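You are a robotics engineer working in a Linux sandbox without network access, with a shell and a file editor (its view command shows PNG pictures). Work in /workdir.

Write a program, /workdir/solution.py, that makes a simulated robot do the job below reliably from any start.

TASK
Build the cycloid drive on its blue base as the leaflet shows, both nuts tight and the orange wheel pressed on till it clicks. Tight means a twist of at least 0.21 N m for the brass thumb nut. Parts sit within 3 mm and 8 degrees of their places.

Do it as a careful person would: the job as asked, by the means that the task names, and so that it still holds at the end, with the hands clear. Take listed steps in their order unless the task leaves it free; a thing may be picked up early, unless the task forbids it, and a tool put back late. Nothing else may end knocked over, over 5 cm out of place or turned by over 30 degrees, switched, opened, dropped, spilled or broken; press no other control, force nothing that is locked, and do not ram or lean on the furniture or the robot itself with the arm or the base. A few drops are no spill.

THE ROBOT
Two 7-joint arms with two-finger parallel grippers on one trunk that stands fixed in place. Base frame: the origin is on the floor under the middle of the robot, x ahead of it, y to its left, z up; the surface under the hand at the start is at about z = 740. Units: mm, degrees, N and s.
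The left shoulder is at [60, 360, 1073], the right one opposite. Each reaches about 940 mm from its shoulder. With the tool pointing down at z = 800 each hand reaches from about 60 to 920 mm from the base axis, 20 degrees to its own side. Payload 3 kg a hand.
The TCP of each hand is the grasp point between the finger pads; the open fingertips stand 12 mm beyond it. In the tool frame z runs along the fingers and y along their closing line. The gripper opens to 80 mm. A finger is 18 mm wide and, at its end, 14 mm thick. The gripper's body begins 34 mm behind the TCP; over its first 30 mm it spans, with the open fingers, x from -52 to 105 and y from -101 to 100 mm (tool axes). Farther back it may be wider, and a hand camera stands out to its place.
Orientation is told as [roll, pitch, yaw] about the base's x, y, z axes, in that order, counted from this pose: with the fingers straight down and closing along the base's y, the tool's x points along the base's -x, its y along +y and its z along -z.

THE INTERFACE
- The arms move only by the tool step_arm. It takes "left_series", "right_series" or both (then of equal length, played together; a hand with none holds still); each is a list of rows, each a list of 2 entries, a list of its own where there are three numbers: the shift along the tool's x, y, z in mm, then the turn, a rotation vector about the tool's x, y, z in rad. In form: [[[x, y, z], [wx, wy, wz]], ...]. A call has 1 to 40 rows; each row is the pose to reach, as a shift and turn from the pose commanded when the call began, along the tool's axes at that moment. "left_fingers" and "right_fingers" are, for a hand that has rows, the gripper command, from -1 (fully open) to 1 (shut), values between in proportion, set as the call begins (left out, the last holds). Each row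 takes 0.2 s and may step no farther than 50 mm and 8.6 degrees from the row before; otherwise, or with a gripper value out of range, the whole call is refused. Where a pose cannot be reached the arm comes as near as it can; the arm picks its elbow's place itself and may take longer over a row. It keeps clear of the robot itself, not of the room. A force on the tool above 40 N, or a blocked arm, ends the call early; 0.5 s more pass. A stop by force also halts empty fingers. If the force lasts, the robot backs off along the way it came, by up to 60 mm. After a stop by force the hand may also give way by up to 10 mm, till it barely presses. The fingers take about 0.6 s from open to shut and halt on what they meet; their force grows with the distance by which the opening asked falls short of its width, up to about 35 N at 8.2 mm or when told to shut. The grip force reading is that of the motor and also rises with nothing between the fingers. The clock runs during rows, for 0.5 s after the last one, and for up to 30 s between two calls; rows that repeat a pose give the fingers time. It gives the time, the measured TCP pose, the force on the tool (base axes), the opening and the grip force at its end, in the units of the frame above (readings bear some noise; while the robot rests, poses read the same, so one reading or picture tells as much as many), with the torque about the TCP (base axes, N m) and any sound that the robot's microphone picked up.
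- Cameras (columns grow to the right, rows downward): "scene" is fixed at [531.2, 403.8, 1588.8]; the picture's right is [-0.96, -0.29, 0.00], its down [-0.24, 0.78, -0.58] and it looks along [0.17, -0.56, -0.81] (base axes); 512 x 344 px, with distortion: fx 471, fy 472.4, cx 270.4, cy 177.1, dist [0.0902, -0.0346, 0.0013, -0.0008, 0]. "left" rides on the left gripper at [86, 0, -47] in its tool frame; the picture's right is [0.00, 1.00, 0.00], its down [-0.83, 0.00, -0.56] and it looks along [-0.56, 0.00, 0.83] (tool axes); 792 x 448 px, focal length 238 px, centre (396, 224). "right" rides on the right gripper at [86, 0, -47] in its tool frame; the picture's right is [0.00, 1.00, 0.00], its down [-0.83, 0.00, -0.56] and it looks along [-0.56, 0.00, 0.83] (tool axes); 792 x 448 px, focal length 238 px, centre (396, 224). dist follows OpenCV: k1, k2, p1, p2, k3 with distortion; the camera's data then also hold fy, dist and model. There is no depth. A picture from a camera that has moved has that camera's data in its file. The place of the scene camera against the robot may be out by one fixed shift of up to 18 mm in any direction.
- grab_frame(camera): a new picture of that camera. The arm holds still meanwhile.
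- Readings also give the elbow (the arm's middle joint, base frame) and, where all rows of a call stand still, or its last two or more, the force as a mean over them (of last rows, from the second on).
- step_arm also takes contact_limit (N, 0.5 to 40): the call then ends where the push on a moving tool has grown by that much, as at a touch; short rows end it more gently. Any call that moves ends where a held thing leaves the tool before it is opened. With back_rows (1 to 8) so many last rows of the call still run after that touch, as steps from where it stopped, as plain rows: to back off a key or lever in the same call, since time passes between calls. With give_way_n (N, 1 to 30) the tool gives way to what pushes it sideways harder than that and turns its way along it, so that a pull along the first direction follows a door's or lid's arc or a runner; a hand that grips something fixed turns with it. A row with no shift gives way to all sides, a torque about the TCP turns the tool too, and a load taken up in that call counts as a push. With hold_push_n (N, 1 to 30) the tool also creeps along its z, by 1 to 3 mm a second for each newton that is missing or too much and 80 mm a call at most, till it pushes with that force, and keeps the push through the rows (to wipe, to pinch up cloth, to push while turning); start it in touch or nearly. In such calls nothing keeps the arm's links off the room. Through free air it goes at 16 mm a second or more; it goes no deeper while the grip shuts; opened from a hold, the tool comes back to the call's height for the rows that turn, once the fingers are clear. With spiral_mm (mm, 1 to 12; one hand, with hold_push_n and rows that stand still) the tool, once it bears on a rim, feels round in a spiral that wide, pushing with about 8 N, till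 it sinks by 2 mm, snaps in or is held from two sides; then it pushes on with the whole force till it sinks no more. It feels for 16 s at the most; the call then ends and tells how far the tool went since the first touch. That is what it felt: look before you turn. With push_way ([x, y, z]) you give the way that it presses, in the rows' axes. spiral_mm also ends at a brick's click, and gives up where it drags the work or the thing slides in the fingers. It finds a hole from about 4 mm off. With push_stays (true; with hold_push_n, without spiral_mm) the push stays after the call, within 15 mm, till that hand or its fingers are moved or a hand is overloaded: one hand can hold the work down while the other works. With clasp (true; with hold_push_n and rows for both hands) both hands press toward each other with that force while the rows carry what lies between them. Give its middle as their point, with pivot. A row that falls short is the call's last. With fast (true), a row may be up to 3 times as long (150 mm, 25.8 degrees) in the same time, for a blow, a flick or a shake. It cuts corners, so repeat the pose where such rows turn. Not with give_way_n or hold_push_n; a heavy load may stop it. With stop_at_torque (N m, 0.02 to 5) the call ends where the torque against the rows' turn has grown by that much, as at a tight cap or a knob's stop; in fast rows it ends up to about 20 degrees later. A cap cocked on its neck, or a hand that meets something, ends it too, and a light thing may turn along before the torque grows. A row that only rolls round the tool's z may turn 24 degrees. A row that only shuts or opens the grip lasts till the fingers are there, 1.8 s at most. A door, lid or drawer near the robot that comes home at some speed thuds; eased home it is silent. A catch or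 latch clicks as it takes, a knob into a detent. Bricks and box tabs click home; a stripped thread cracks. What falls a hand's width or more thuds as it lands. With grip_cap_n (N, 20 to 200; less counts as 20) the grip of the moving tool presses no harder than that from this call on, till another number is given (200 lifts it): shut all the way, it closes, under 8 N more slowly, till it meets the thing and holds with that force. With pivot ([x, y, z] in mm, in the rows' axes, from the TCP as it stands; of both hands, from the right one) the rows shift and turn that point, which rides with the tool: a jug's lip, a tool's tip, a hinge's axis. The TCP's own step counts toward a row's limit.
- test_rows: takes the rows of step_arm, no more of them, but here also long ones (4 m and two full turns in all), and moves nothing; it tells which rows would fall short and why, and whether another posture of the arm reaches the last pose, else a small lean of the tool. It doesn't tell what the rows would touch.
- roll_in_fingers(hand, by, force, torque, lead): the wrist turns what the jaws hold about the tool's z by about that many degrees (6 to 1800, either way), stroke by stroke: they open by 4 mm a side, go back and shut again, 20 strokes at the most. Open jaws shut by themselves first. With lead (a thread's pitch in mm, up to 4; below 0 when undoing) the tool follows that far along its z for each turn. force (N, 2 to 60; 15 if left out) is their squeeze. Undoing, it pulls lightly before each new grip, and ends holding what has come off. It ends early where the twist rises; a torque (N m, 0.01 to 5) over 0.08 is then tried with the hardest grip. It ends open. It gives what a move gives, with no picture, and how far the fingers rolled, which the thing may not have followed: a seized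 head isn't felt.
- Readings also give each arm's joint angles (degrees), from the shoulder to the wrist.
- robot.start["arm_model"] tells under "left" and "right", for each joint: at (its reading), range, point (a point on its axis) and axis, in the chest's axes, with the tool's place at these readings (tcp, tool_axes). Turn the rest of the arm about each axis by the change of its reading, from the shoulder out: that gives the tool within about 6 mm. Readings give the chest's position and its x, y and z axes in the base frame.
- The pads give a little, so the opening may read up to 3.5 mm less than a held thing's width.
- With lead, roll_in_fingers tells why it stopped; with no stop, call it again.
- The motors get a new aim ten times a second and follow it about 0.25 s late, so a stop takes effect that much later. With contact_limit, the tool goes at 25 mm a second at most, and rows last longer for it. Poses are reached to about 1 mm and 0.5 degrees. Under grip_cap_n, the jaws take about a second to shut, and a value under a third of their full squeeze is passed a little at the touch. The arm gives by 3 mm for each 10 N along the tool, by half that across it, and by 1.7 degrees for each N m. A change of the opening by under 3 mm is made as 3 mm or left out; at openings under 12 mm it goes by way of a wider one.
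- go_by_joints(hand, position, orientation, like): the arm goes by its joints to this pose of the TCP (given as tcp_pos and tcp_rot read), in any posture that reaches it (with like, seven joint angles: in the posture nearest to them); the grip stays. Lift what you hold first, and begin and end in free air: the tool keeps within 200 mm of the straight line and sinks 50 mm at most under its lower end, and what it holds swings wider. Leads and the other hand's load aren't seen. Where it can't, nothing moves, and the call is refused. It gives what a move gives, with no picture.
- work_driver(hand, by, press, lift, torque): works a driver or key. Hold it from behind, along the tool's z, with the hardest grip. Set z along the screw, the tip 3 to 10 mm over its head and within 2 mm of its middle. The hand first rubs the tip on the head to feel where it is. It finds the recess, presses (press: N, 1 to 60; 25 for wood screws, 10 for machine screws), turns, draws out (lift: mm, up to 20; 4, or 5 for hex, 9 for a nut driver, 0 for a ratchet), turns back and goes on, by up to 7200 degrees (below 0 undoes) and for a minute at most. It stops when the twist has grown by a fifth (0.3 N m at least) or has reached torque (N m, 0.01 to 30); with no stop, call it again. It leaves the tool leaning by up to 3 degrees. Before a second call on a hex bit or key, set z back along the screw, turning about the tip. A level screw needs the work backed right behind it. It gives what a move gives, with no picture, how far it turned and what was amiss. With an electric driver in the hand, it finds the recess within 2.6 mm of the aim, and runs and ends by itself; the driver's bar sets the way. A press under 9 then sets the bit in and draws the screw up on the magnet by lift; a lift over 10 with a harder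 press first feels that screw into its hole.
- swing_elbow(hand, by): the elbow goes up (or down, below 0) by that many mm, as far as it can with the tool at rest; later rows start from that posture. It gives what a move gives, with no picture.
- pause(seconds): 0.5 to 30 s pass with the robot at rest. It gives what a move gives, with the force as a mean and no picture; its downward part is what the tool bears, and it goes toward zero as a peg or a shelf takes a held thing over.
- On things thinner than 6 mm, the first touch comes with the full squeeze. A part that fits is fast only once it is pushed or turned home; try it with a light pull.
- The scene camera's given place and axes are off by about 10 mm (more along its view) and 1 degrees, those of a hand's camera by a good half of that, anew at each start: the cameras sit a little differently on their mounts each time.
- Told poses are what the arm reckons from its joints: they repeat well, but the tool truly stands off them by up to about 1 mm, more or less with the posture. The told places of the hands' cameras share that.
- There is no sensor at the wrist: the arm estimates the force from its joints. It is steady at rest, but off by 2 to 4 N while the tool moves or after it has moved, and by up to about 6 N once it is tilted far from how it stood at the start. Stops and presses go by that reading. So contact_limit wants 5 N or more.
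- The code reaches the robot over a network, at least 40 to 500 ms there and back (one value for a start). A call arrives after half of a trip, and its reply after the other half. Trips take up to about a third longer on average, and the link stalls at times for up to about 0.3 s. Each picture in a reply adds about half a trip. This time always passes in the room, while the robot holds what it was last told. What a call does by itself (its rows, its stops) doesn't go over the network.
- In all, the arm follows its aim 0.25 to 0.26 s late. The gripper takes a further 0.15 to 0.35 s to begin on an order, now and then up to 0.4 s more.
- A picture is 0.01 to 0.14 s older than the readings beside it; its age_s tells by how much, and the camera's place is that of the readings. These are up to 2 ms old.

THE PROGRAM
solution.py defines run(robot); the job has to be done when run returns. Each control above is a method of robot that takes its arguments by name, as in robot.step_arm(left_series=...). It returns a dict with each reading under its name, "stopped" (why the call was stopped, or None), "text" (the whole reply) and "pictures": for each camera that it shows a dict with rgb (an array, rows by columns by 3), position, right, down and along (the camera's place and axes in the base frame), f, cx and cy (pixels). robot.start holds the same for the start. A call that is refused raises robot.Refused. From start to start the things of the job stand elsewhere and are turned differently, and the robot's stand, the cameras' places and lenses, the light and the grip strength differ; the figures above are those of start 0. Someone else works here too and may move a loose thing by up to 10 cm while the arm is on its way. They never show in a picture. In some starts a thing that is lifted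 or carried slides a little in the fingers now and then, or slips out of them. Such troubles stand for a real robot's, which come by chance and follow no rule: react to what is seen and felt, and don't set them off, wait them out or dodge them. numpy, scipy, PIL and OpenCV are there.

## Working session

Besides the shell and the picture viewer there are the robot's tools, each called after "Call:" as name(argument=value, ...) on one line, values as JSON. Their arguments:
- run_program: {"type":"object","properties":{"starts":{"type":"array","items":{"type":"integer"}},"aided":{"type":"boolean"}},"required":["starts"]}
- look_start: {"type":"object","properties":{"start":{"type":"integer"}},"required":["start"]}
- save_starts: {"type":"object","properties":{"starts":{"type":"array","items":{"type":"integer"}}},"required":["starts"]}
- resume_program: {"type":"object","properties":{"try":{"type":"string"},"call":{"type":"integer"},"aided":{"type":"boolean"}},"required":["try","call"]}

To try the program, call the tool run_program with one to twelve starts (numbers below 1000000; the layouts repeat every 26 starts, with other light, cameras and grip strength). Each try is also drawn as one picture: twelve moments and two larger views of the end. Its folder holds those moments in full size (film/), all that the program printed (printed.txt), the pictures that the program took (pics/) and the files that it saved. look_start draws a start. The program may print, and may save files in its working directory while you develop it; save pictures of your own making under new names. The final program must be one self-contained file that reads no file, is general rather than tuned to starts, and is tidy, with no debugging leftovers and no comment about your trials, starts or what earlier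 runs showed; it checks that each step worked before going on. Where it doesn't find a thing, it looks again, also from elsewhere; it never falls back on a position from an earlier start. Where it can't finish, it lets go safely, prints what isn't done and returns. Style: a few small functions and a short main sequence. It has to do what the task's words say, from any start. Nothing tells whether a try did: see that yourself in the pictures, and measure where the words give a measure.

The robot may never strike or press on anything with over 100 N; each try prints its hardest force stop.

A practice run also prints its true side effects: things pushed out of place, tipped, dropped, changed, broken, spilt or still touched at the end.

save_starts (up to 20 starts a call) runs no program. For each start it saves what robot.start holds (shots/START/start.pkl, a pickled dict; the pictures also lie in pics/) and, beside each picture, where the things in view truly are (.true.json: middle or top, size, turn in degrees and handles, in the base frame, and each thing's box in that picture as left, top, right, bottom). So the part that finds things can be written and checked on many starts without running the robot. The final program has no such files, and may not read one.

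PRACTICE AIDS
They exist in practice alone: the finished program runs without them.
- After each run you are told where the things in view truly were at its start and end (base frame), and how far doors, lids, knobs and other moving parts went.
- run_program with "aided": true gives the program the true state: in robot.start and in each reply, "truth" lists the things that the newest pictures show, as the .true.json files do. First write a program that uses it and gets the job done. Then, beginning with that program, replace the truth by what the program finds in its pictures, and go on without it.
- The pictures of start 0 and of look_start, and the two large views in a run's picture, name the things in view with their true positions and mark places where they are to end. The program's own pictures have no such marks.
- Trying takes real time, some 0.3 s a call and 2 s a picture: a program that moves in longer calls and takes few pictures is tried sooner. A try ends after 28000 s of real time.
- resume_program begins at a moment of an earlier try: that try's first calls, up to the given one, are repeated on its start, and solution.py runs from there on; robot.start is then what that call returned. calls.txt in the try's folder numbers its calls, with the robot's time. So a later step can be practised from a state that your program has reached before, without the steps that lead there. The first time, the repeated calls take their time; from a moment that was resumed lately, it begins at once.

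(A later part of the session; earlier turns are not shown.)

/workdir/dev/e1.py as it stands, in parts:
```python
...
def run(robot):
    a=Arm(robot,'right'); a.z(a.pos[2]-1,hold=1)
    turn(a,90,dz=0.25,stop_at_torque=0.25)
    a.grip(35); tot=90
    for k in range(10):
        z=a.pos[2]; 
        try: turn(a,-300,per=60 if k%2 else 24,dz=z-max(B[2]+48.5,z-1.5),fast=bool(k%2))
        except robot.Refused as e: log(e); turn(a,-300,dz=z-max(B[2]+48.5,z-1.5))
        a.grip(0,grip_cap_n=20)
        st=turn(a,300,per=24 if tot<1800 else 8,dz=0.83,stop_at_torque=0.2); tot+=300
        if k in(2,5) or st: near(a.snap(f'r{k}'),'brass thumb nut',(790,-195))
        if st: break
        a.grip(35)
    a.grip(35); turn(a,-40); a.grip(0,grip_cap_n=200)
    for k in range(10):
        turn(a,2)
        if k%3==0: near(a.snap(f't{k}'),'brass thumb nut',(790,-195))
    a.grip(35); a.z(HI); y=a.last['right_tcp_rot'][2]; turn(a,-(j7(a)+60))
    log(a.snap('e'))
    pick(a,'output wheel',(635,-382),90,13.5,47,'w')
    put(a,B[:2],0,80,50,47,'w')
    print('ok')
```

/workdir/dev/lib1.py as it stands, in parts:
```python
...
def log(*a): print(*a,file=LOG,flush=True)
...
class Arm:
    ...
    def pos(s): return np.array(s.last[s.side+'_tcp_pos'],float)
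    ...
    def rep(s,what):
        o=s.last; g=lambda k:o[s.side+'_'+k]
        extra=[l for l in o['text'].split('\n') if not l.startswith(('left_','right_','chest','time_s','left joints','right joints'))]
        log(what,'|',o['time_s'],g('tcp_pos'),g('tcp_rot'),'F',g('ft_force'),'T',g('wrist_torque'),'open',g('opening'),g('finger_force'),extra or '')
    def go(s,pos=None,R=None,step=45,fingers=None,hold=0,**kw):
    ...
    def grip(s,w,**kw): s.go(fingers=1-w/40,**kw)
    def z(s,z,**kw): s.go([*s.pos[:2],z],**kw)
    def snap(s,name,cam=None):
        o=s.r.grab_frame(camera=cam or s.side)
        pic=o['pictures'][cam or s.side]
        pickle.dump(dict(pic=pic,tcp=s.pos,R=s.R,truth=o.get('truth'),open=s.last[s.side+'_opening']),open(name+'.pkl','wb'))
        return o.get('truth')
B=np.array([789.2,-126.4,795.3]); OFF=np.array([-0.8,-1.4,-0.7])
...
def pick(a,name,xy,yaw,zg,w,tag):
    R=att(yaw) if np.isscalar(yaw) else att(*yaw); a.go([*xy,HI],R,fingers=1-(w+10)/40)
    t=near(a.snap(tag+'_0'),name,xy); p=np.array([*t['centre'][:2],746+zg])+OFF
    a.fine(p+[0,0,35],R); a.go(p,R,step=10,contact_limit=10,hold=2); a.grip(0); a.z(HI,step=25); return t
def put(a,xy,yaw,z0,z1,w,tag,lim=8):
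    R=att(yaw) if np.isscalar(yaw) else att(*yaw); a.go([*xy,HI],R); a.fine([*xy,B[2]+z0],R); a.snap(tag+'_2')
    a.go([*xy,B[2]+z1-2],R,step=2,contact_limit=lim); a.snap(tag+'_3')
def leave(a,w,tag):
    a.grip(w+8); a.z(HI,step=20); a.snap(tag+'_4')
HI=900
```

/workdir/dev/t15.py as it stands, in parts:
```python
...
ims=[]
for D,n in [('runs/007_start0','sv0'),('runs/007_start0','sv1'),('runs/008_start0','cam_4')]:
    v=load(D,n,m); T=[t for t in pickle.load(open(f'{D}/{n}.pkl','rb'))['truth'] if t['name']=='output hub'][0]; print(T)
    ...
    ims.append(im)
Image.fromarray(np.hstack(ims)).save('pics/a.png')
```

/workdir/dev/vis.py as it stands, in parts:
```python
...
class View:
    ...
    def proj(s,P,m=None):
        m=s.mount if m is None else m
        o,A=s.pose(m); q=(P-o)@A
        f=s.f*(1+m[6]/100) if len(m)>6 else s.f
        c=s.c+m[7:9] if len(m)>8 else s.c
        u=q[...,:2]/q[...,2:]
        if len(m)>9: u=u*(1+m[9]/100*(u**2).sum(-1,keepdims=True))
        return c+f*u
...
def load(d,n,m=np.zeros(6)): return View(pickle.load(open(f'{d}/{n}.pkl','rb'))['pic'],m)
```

```bash
cd /workdir; R=runs/012_start0; grep -v "^go.*None {} " $R/log.txt | grep -v "^\[" | grep -v "0.125 {}" | sed "s/'size.*'yaw/'yaw/; s/'box.*//; s/stop_at_torque/sat/; s/grip_cap_n/cap/" | cut -c1-250; tail -1 $R/calls.txt
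```

```text
turn 90 {'sat': 0.25} j7 96.7 | 217.9 [790.6, -195.6, 848.8] [0.3, 0.0, -90.2] F [4.7, 3.5, 1.2] T [-0.16, 0.16, -0.04] open 27.0 35.0 
turn -300 {'fast': False} j7 -181.8 | 222.7 [789.9, -197.6, 845.6] [-0.2, 0.3, -149.7] F [0.9, -0.8, -0.2] T [0.03, 0.28, -0.06] open 35.0 0.1 
go [ 789.9 -197.6  845.6] 1.0 {'cap': 20} | 224.5 [789.5, -196.9, 846.1] [0.0, 0.3, -149.9] F [1.5, -0.6, -0.2] T [-0.01, 0.26, -0.04] open 27.6 18.1 
turn 300 {'sat': 0.2} j7 95.7 | 228.9 [790.2, -197.5, 845.8] [0.3, 0.2, -90.1] F [1.4, -1.8, -0.4] T [-0.14, 0.13, -0.02] open 27.3 17.5 
row 1 steps farther than a row can; nothing moved
turn -300 {} j7 -182.1 | 233.8 [789.4, -196.7, 843.6] [-0.1, 0.5, -149.4] F [1.8, -0.1, -0.3] T [-0.05, 0.16, 0.09] open 35.3 0.1 
go [ 789.4 -196.7  843.6] 1.0 {'cap': 20} | 235.6 [789.5, -196.9, 843.5] [-0.1, 0.5, -150.1] F [2.0, -0.5, 0.3] T [-0.06, 0.23, 0.12] open 27.6 17.7 
turn 300 {'sat': 0.2} j7 96.2 | 238.9 [790.0, -197.4, 842.9] [0.2, 0.1, -90.3] F [1.8, -1.1, -1.4] T [-0.11, 0.05, -0.07] open 27.6 17.9 
turn -300 {'fast': False} j7 -181.9 | 243.4 [789.8, -197.3, 844.0] [-0.2, 0.3, -149.6] F [0.9, -0.3, 0.8] T [-0.13, 0.16, -0.02] open 35.6 0.1 
go [ 789.8 -197.3  844. ] 1.0 {'cap': 20} | 245.0 [789.4, -196.7, 844.1] [0.0, 0.3, -150.2] F [1.2, 0.1, 0.4] T [-0.15, 0.13, 0.0] open 27.0 18.1 
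turn 300 {'sat': 0.2} j7 96.4 | 248.2 [789.8, -197.1, 843.6] [0.2, 0.0, -90.2] F [0.8, -0.5, 3.2] T [-0.02, 0.29, 0.04] open 27.0 17.5 
{'name': 'brass thumb nut', 'centre': [790.0, -196.0, 840.0], 'yaw': -90.0, 'tilt': 0, 'foot_top_z': [833.0, 848.0]}
row 1 steps farther than a row can; nothing moved
turn -300 {} j7 -181.5 | 253.0 [789.5, -196.4, 844.0] [-0.1, 0.4, -149.8] F [2.3, -0.1, -0.3] T [-0.12, 0.31, -0.08] open 35.0 0.0 
go [ 789.5 -196.4  844. ] 1.0 {'cap': 20} | 255.0 [789.4, -196.7, 843.7] [0.1, 0.3, -150.0] F [2.7, -0.2, -0.3] T [-0.11, 0.38, -0.07] open 27.6 18.6 
turn 300 {'sat': 0.2} j7 96.8 | 259.4 [789.8, -197.5, 843.3] [0.2, 0.0, -90.4] F [2.3, -1.8, -0.5] T [-0.2, 0.18, 0.11] open 27.6 18.3 
turn -300 {'fast': False} j7 -181.2 | 264.2 [789.3, -196.8, 843.9] [0.2, 0.3, -149.8] F [0.5, -0.1, 0.0] T [0.08, 0.12, -0.1] open 35.6 0.1 
go [ 789.3 -196.8  843.9] 1.0 {'cap': 20} | 265.6 [789.4, -196.8, 843.7] [0.1, 0.3, -150.0] F [1.0, 0.1, -0.4] T [0.04, 0.16, -0.06] open 27.6 17.5 
turn 300 {'sat': 0.2} j7 96.0 | 269.3 [789.9, -197.3, 843.3] [0.2, 0.0, -90.2] F [0.7, -2.8, -0.1] T [-0.07, 0.09, -0.01] open 27.6 20.7 
row 1 steps farther than a row can; nothing moved
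turn -300 {} j7 -181.2 | 274.0 [789.0, -196.4, 844.1] [0.1, 0.4, -149.5] F [-0.5, 0.4, -0.7] T [-0.02, 0.04, -0.13] open 35.6 0.0 
go [ 789.  -196.4  844.1] 1.0 {'cap': 20} | 275.7 [789.1, -196.8, 844.0] [0.1, 0.3, -149.9] F [0.1, 0.3, -0.7] T [0.03, 0.13, -0.12] open 27.0 18.2 
turn 300 {'sat': 0.2} j7 -143.8 | 276.9 [789.1, -196.5, 843.8] [-0.1, 0.2, 170.4] F [3.0, 1.3, 0.0] T [-0.18, 0.33, 0.02] open 27.0 18.6 ['stopped in row 3 (right hand): the torque grew by the amount asked; the commanded pose is now the measured one'
{'name': 'brass thumb nut', 'centre': [790.0, -196.0, 838.0], 'yaw': -10.0, 'tilt': 0, 'foot_top_z': [831.0, 846.0]}
turn -40 {} j7 -182.0 | 279.7 [789.2, -196.7, 843.9] [0.1, 0.3, -149.0] F [0.0, 0.1, -0.9] T [-0.12, 0.02, -0.11] open 35.0 0.1 
go [ 789.2 -196.7  843.9] 1.0 {'cap': 200} | 280.9 [789.3, -196.7, 843.6] [0.1, 0.3, -149.3] F [0.6, 0.0, -1.0] T [-0.06, 0.01, -0.06] open 27.3 35.6 
turn 2 {} j7 -179.8 | 281.7 [789.5, -196.8, 843.6] [0.0, 0.3, -151.3] F [-1.3, 0.1, -1.1] T [-0.08, -0.02, -0.06] open 27.3 34.7 
{'name': 'brass thumb nut', 'centre': [790.0, -196.0, 838.0], 'yaw': -12.0, 'tilt': 0, 'foot_top_z': [831.0, 846.0]}
turn 2 {} j7 -177.9 | 282.7 [789.5, -196.8, 843.6] [0.1, 0.3, -153.4] F [-1.0, -0.2, -0.8] T [-0.05, 0.0, -0.05] open 27.3 35.5 
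turn 2 {} j7 -175.8 | 283.5 [789.5, -196.7, 843.6] [0.1, 0.3, -155.5] F [-0.4, 0.2, -1.5] T [-0.01, 0.0, 0.01] open 27.3 35.0 
turn 2 {} j7 -174.1 | 284.3 [789.5, -196.7, 843.6] [0.1, 0.3, -157.4] F [-1.2, -0.5, -0.7] T [0.04, 0.06, 0.03] open 27.3 35.3 
{'name': 'brass thumb nut', 'centre': [790.0, -196.0, 838.0], 'yaw': -18.0, 'tilt': 0, 'foot_top_z': [831.0, 846.0]}
turn 2 {} j7 -172.2 | 285.3 [789.4, -196.7, 843.6] [0.1, 0.3, -159.4] F [0.7, 0.5, -1.6] T [-0.05, 0.07, 0.0] open 27.3 35.3 
turn 2 {} j7 -170.2 | 286.1 [789.4, -196.7, 843.6] [0.1, 0.3, -161.6] F [-0.7, -0.4, -0.4] T [0.02, 0.07, 0.11] open 27.3 35.2 
turn 2 {} j7 -168.4 | 286.9 [789.4, -196.7, 843.6] [0.1, 0.3, -163.4] F [-0.6, -0.2, -1.0] T [-0.06, 0.04, 0.05] open 27.3 35.1 
{'name': 'brass thumb nut', 'centre': [790.0, -196.0, 838.0], 'yaw': -24.0, 'tilt': 0, 'foot_top_z': [831.0, 846.0]}
turn 2 {} j7 -166.7 | 287.9 [789.4, -196.7, 843.6] [0.1, 0.3, -165.2] F [0.7, 0.3, -0.8] T [-0.04, 0.12, 0.07] open 27.3 35.1 
turn 2 {} j7 -164.7 | 288.7 [789.4, -196.7, 843.6] [0.1, 0.3, -167.4] F [-0.6, 0.3, -1.3] T [0.03, 0.12, 0.07] open 27.3 34.9 
turn 2 {} j7 -163.0 | 289.5 [789.4, -196.7, 843.6] [0.1, 0.3, -169.2] F [0.0, 0.8, -1.4] T [0.05, 0.14, 0.0] open 27.3 35.1 
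{'name': 'brass thumb nut', 'centre': [790.0, -196.0, 838.0], 'yaw': -30.0, 'tilt': 0, 'foot_top_z': [831.0, 846.0]}
turn 103.5 {} j7 -66.7 | 293.6 [789.6, -197.0, 900.2] [0.0, -0.2, 86.5] F [1.1, -0.5, -0.5] T [0.11, 0.1, 0.07] open 35.3 0.0 
go [ 635. -382.  900.] -0.42500000000000004 {} | 295.9 [635.7, -382.8, 900.3] [-0.4, 0.2, 90.4] F [0.8, 2.1, -0.8] T [-0.34, 0.2, -0.04] open 57.4 0.1 
{'name': 'output wheel', 'centre': [635.0, -382.0, 753.0], 'yaw': 89.0, 'tilt': 0, 'foot_top_z': [746.0, 760.0]}
go [ 634.2 -383.4  758.8] None {'contact_limit': 10} | 300.1 [634.7, -383.7, 758.9] [0.2, 0.2, 89.9] F [0.9, -0.3, -0.8] T [-0.09, 0.2, 0.01] open 57.4 0.1 
go [ 634.7 -383.7  758.9] 1.0 {} | 301.8 [634.7, -383.7, 758.9] [0.2, 0.2, 89.9] F [0.9, -0.4, -0.7] T [-0.09, 0.2, -0.02] open 46.2 35.6 
go [ 789.2 -126.4  843.3] None {'contact_limit': 8} | 312.5 [789.8, -126.5, 857.8] [-0.1, -0.2, 0.0] F [1.6, 0.7, -1.0] T [-0.21, 0.31, -0.04] open 46.2 34.8 ["stopped in row 13 (right hand): the force on the tool changed by as much as was asked; the
214 312.6 s grab_frame
```

```bash
cd /workdir; cat > dev/e1.py <<'E'
def turn(a,deg,per=24,dz=0.,**kw):
    n=int(np.ceil(abs(deg)/per))
    rows=[[[0,0,dz*k/n],[0,0,np.radians(deg)*k/n]] for k in range(1,n+1)]
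    a.last=a.r.step_arm(right_series=rows,**kw); a.rep(f'turn {deg} {kw} j7 {a.last["right_joint angles"][6]}')
    return a.last['stopped']
def j7(a): return a.last['right_joint angles'][6]
def show(a,n):
    log([(t['name'][:6],t['centre'],t['yaw']) for t in a.snap(n) if t['name'] in('brass thumb nut','bearing bridge','output wheel') and t['centre'][2]>800])
def run(robot):
    a=Arm(robot,'right'); a.z(a.pos[2]-1,hold=1)
    turn(a,90,dz=0.25)
    for k in range(7):
        a.grip(35); z=a.pos[2]
        turn(a,-310,dz=z-max(B[2]+48.5,z-1.5))
        a.grip(0,grip_cap_n=200)
        if k<6: turn(a,310,dz=0.86)
    st=turn(a,310,per=6,dz=0.86,stop_at_torque=0.3); show(a,'s')
    for k in range(9):
        turn(a,3)
        if k%3==2: show(a,f't{k}')
    a.grip(35); a.z(HI); turn(a,-(j7(a)+60))
    pick(a,'output wheel',(635,-382),90,13.5,47,'w')
    put(a,B[:2],0,72,50,47,'w')
    for f in (8,16,24,32):
        a.go(hold=5,hold_push_n=f); show(a,f'p{f}')
    leave(a,47,'w')
    print('ok')
E
cat dev/lib1.py dev/e1.py > solution.py
```

```text
(no output)
```

Call:
resume_program(try="010_start0", call=153, aided=true)

```text
start 0: the program crashed; ended at 277 s after 30 calls; force stops 0; side effects: cy nut1 is still touched; picture: runs/013_start0/film.png
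truly, at the start (base frame, mm): ring roller middle [845.0, 115.0, 755.0], turned -90.0 degrees; ring roller middle [845.0, 63.0, 755.0], turned -90.0 degrees; ring roller middle [845.0, 11.0, 755.0], turned -90.0 degrees; ring roller middle [793.0, 115.0, 755.0], turned -90.0 degrees; ring roller middle [793.0, 63.0, 755.0], turned -90.0 degrees; ring roller middle [793.0, 11.0, 755.0], turned -90.0 degrees; bridge spacer middle [735.0, 115.0, 759.0], turned -90.0 degrees; bridge spacer middle [735.0, 63.0, 759.0], turned -90.0 degrees; eccentric cam middle [735.0, 11.0, 755.0], turned -90.0 degrees; cam bearing middle [635.0, 110.0, 754.0], turned 180.0 degrees; lobed disc middle [841.0, -285.0, 755.0], turned -63.0 degrees; output hub middle [734.0, -258.0, 771.0], turned 2.0 degrees; bearing bridge middle [640.0, -125.0, 760.0], turned -90.0 degrees; top bearing middle [600.0, -241.0, 751.0], turned 93.0 degrees; brass thumb nut middle [630.0, 50.0, 753.0], turned 180.0 degrees; brass thumb nut middle [670.0, 0.0, 753.0], turned 180.0 degrees
truly, at the end (base frame, mm): ring roller middle [845.0, 115.0, 755.0], turned -90.0 degrees; ring roller middle [845.0, 63.0, 755.0], turned -90.0 degrees; ring roller middle [845.0, 11.0, 755.0], turned -90.0 degrees; ring roller middle [793.0, 115.0, 755.0], turned -90.0 degrees; ring roller middle [793.0, 63.0, 755.0], turned -90.0 degrees; ring roller middle [793.0, 11.0, 755.0], turned -90.0 degrees; bridge spacer middle [790.0, -196.0, 809.0], turned -125.0 degrees; bridge spacer middle [791.0, -56.0, 809.0], turned -37.0 degrees; lobed disc middle [790.0, -125.0, 805.0], turned -90.0 degrees; output hub middle [790.0, -126.0, 823.0], turned -18.0 degrees; bearing bridge middle [790.0, -126.0, 825.0], turned -91.0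 degrees; top bearing middle [790.0, -126.0, 829.0], turned 94.0 degrees; brass thumb nut middle [630.0, 50.0, 753.0], turned 180.0 degrees; brass thumb nut middle [789.0, -196.0, 837.0], turned 37.0 degrees; output wheel middle [635.0, -382.0, 753.0], turned 89.0 degrees; drive base middle [790.0, -126.0, 791.0], turned -90.0 degrees
Traceback (most recent call last):
  File "solution.py", line 71, in run
    st=turn(a,310,per=6,dz=0.86,stop_at_torque=0.3); show(a,'s')
  File "solution.py", line 58, in turn
    a.last=a.r.step_arm(right_series=rows,**kw); a.rep(f'turn {deg} {kw} j7 {a.last["right_joint angles"][6]}')
           ~~~~~~~~~~~~^^^^^^^^^^^^^^^^^^^^^^^^
Refused: the rows must be a list of 1 to 40 entries
```

```bash
cd /workdir; R=runs/013_start0; tail -n +26 $R/log.txt | grep -v "^go.*None {} " | grep -v "0.125 {}" | sed "s/'size.*'yaw/'yaw/; s/'box.*//; s/stop_at_torque/sat/; s/grip_cap_n/cap/" | cut -c1-250; tail -1 $R/calls.txt
```

```text
turn 310 {} j7 96.7 | 271.4 [789.5, -197.1, 842.6] [0.0, 0.0, -90.4] F [0.0, -0.8, -0.1] T [-0.11, 0.18, -0.12] open 27.0 35.2 
turn -310 {} j7 -190.7 | 275.8 [789.0, -196.9, 843.3] [0.1, 0.3, -139.9] F [1.7, 0.2, -1.4] T [0.01, 0.17, -0.04] open 35.0 0.1 
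go [ 789.  -196.9  843.3] 1.0 {'cap': 200} | 277.0 [789.3, -196.7, 843.7] [0.1, 0.4, -140.0] F [1.6, 0.5, -1.3] T [0.02, 0.16, -0.08] open 27.0 35.0 
182 277.0 s step_arm
```

```bash
cd /workdir; python - <<'E'
s=open('dev/e1.py').read()
i=s.index('    a=Arm(robot'); j=s.index('    for k in range(9)')
s=s[:i]+"""    a=Arm(robot,'right')
    turn(a,120,dz=0.3)
    st=turn(a,150,per=4,dz=0.4,stop_at_torque=0.3); show(a,'s')
"""+s[j:]
open('dev/e1.py','w').write(s)
E
cat dev/lib1.py dev/e1.py > solution.py; cat dev/e1.py | tail -18
```

```text
    return a.last['stopped']
def j7(a): return a.last['right_joint angles'][6]
def show(a,n):
    log([(t['name'][:6],t['centre'],t['yaw']) for t in a.snap(n) if t['name'] in('brass thumb nut','bearing bridge','output wheel') and t['centre'][2]>800])
def run(robot):
    a=Arm(robot,'right')
    turn(a,120,dz=0.3)
    st=turn(a,150,per=4,dz=0.4,stop_at_torque=0.3); show(a,'s')
    for k in range(9):
        turn(a,3)
        if k%3==2: show(a,f't{k}')
    a.grip(35); a.z(HI); turn(a,-(j7(a)+60))
    pick(a,'output wheel',(635,-382),90,13.5,47,'w')
    put(a,B[:2],0,72,50,47,'w')
    for f in (8,16,24,32):
        a.go(hold=5,hold_push_n=f); show(a,f'p{f}')
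    leave(a,47,'w')
    print('ok')
```

Call:
resume_program(try="013_start0", call=182, aided=true)

```text
start 0: the program crashed; ended at 319 s after 36 calls; force stops 0; side effects: cy flange is still touched; picture: runs/014_start0/film.png
truly, at the start (base frame, mm): ring roller middle [845.0, 115.0, 755.0], turned -90.0 degrees; ring roller middle [845.0, 63.0, 755.0], turned -90.0 degrees; ring roller middle [845.0, 11.0, 755.0], turned -90.0 degrees; ring roller middle [793.0, 115.0, 755.0], turned -90.0 degrees; ring roller middle [793.0, 63.0, 755.0], turned -90.0 degrees; ring roller middle [793.0, 11.0, 755.0], turned -90.0 degrees; bridge spacer middle [735.0, 115.0, 759.0], turned -90.0 degrees; bridge spacer middle [735.0, 63.0, 759.0], turned -90.0 degrees; eccentric cam middle [735.0, 11.0, 755.0], turned -90.0 degrees; cam bearing middle [635.0, 110.0, 754.0], turned 180.0 degrees; lobed disc middle [841.0, -285.0, 755.0], turned -63.0 degrees; output hub middle [734.0, -258.0, 771.0], turned 2.0 degrees; bearing bridge middle [640.0, -125.0, 760.0], turned -90.0 degrees; top bearing middle [600.0, -241.0, 751.0], turned 93.0 degrees; brass thumb nut middle [630.0, 50.0, 753.0], turned 180.0 degrees; brass thumb nut middle [670.0, 0.0, 753.0], turned 180.0 degrees
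truly, at the end (base frame, mm): ring roller middle [845.0, 115.0, 755.0], turned -90.0 degrees; ring roller middle [845.0, 63.0, 755.0], turned -90.0 degrees; ring roller middle [845.0, 11.0, 755.0], turned -90.0 degrees; ring roller middle [793.0, 115.0, 755.0], turned -90.0 degrees; ring roller middle [793.0, 63.0, 755.0], turned -90.0 degrees; ring roller middle [793.0, 11.0, 755.0], turned -90.0 degrees; bridge spacer middle [790.0, -196.0, 809.0], turned -125.0 degrees; bridge spacer middle [791.0, -56.0, 809.0], turned -37.0 degrees; lobed disc middle [791.0, -125.0, 805.0], turned -90.0 degrees; output hub middle [791.0, -126.0, 823.0], turned -17.0 degrees; bearing bridge middle [790.0, -125.0, 825.0], turned -91.0 degrees; top bearing middle [791.0, -126.0, 829.0], turned 93.0 degrees; brass thumb nut middle [630.0, 50.0, 753.0], turned 180.0 degrees; brass thumb nut middle [789.0, -196.0, 837.0], turned -174.0 degrees; output wheel middle [791.0, -126.0, 844.0], turned 0.0 degrees; drive base middle [790.0, -126.0, 791.0], turned -90.0 degrees
Traceback (most recent call last):
  File "solution.py", line 74, in run
    a.go(hold=5,hold_push_n=f); show(a,f'p{f}')
    ~~~~^^^^^^^^^^^^^^^^^^^^^^
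  File "solution.py", line 28, in go
    s.last=s.r.step_arm(**a,**kw)
           ~~~~~~~~~~~~^^^^^^^^^^
Refused: 32 is not a number from 1 to 30
```

```bash
cd /workdir; R=$(ls -d runs/*_start0 | tail -1); echo $R; cat $R/log.txt | grep -v "^go.*None {} " | sed "s/'size.*'yaw/'yaw/; s/'box.*//; s/stop_at_torque/sat/; s/grip_cap_n/cap/" | cut -c1-250; tail -1 $R/calls.txt
```

```text
runs/014_start0
turn 120 {} j7 -77.8 | 278.6 [789.2, -197.3, 843.3] [-0.2, 0.0, 99.6] F [0.5, -2.6, 0.2] T [0.07, 0.13, -0.01] open 26.7 34.7 
turn 150 {'sat': 0.3} j7 -4.3 | 284.5 [789.3, -197.1, 843.2] [0.0, -0.1, 19.7] F [0.4, 0.7, -1.3] T [-0.01, 0.1, -0.07] open 26.7 35.1 ['stopped in row 21 (right hand): the torque grew by the amount asked; the commanded pose is now the measured one']
[('bearin', [790.0, -126.0, 825.0], -91.0), ('brass ', [789.0, -196.0, 837.0], -160.0)]
turn 3 {} j7 -2.2 | 285.5 [789.4, -197.1, 843.2] [0.0, -0.1, 17.4] F [0.6, -1.4, -1.1] T [0.2, 0.04, 0.26] open 26.7 34.6 
turn 3 {} j7 0.7 | 286.4 [789.4, -197.0, 843.2] [0.0, -0.1, 14.3] F [0.6, -1.4, -0.2] T [0.11, 0.06, 0.29] open 26.7 35.1 
turn 3 {} j7 3.2 | 287.2 [789.4, -197.0, 843.2] [0.0, -0.2, 11.5] F [0.3, -0.7, -0.1] T [0.06, 0.12, 0.43] open 26.7 35.3 
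[('bearin', [790.0, -126.0, 825.0], -91.0), ('brass ', [789.0, -196.0, 837.0], -167.0)]
turn 3 {} j7 6.3 | 288.3 [789.4, -197.1, 843.2] [0.0, -0.2, 8.2] F [0.0, 0.3, -1.0] T [0.08, 0.11, 0.37] open 26.7 34.9 
turn 3 {} j7 8.9 | 289.1 [789.4, -197.1, 843.2] [0.0, -0.2, 5.3] F [0.9, -0.9, -0.9] T [-0.06, 0.11, 0.41] open 26.7 35.6 
turn 3 {} j7 11.5 | 289.9 [789.4, -197.1, 843.3] [0.0, -0.2, 2.5] F [0.8, -0.9, -0.9] T [-0.09, 0.18, 0.46] open 27.0 35.0 
[('bearin', [790.0, -126.0, 825.0], -91.0), ('brass ', [789.0, -196.0, 837.0], -173.0)]
turn 3 {} j7 14.5 | 290.9 [789.4, -197.1, 843.3] [0.0, -0.2, -0.8] F [-0.2, -1.4, -0.2] T [0.19, 0.09, 0.18] open 27.0 35.0 
turn 3 {} j7 17.1 | 291.7 [789.4, -197.1, 843.3] [0.0, -0.3, -3.5] F [0.0, -1.4, 0.0] T [0.0, 0.22, 0.21] open 27.0 34.7 
turn 3 {} j7 20.2 | 292.5 [789.4, -197.1, 843.3] [0.0, -0.3, -7.0] F [0.6, 0.4, -0.6] T [-0.07, 0.21, 0.22] open 27.3 34.9 
[('bearin', [790.0, -126.0, 825.0], -91.0), ('brass ', [789.0, -196.0, 837.0], -174.0)]
go [ 789.4 -197.1  843.3] 0.125 {} | 293.9 [789.4, -197.2, 843.4] [0.0, -0.3, -7.1] F [0.4, 0.2, -0.6] T [0.02, 0.21, -0.04] open 35.3 0.1 
turn -80.3 {} j7 -54.6 | 296.3 [789.3, -197.0, 900.5] [-0.2, 0.1, 73.5] F [1.2, -1.2, -0.3] T [-0.04, 0.16, -0.08] open 35.3 0.0 
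go [ 635. -382.  900.] -0.42500000000000004 {} | 298.1 [633.3, -381.4, 899.2] [-0.1, -0.2, 89.4] F [1.4, -0.1, -1.1] T [-0.02, 0.31, -0.05] open 57.4 0.0 
{'name': 'output wheel', 'centre': [635.0, -382.0, 753.0], 'yaw': 89.0, 'tilt': 0, 'foot_top_z': [746.0, 760.0]}
go [ 634.2 -383.4  758.8] None {'contact_limit': 10} | 302.3 [633.8, -383.3, 759.1] [0.2, -0.1, 90.0] F [0.6, 0.3, -0.1] T [-0.11, 0.24, 0.0] open 57.4 0.1 
go [ 633.8 -383.3  759.1] 1.0 {} | 304.0 [633.7, -383.7, 759.1] [0.1, 0.2, 90.0] F [1.2, 0.4, -0.5] T [-0.11, 0.16, 0.0] open 46.2 34.9 
go [ 789.2 -126.4  843.3] None {'contact_limit': 8} | 312.8 [789.9, -126.3, 858.5] [-0.1, -0.3, 0.0] F [2.0, 0.6, -0.5] T [-0.13, 0.3, 0.11] open 46.2 34.8 ["stopped in row 9 (right hand): the force on the tool changed by as much as was asked; the co
go [ 789.9 -126.3  858.5] None {'hold_push_n': 8} | 314.8 [789.6, -126.8, 850.4] [0.2, 0.3, 0.0] F [-1.2, -2.7, 8.8] T [0.01, 0.5, 0.03] open 46.2 35.0 
[('bearin', [790.0, -126.0, 825.0], -91.0), ('brass ', [789.0, -196.0, 837.0], -174.0), ('output', [791.0, -126.0, 845.0], 0.0)]
go [ 789.6 -126.8  850.4] None {'hold_push_n': 16} | 316.8 [789.9, -127.0, 850.1] [0.3, 0.0, 0.0] F [-2.1, -2.9, 16.0] T [0.03, 0.49, 0.03] open 46.2 35.0 
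[('bearin', [790.0, -126.0, 825.0], -91.0), ('brass ', [789.0, -196.0, 837.0], -174.0), ('output', [791.0, -126.0, 845.0], 0.0)]
go [ 789.9 -127.   850.1] None {'hold_push_n': 24} | 318.8 [790.4, -126.9, 849.2] [0.1, -0.2, 0.0] F [-5.7, -5.5, 24.0] T [-0.1, 0.55, 0.09] open 46.2 34.5 ['heard: snap']
[('bearin', [790.0, -125.0, 825.0], -91.0), ('brass ', [789.0, -196.0, 837.0], -174.0), ('output', [791.0, -126.0, 844.0], 0.0)]
217 318.9 s grab_frame
```

```bash
cd /workdir; cat > dev/t16.py <<'E'
import sys,glob; sys.path.insert(0,'dev')
from vis import *
from PIL import Image
m=np.array([2.88,-0.19,-5.83,0.1,-0.46,0.53])
rows=[]
for z in (746,790):
    ims=[]
    for n in ('sv0','sv2'):
        v=load('runs/007_start0',n,m)
        X,Y=np.meshgrid(np.arange(1010,560,-1.),np.arange(-100,-500,-1.) if n=='sv0' else np.arange(260,-140,-1.),indexing='ij')
        uv=v.proj(np.dstack([X,Y,np.full_like(X,z)])).astype(np.float32)
        im=cv2.remap(v.rgb,uv[...,0],uv[...,1],cv2.INTER_CUBIC)
        for x in range(600,1001,50): cv2.putText(im,f'-{x}',(0,1010-x+4),0,0.35,(255,255,0))
        for y in range(int(Y.min())//50*50+50,int(Y.max()),50): cv2.putText(im,f'|{y}',(int(Y.max()-y)-2,445),0,0.35,(255,255,0))
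        ims.append(im)
    rows.append(np.hstack(ims[::-1]))
Image.fromarray(np.hstack(rows)).save('pics/a.png')
E
python dev/t16.py; python - <<'E'
from PIL import Image
import numpy as np
ims=[np.array(Image.open(f'/workdir/shots/{s}/pics/000_scene.png'))[20:300,60:460] for s in (1,3,8,17)]
a=np.array(Image.open('/workdir/pics/a.png'))
Image.fromarray(np.vstack([a,np.hstack(ims)[...,:3]])).save('/workdir/pics/a.png')
E
```

```text
(no output)
```

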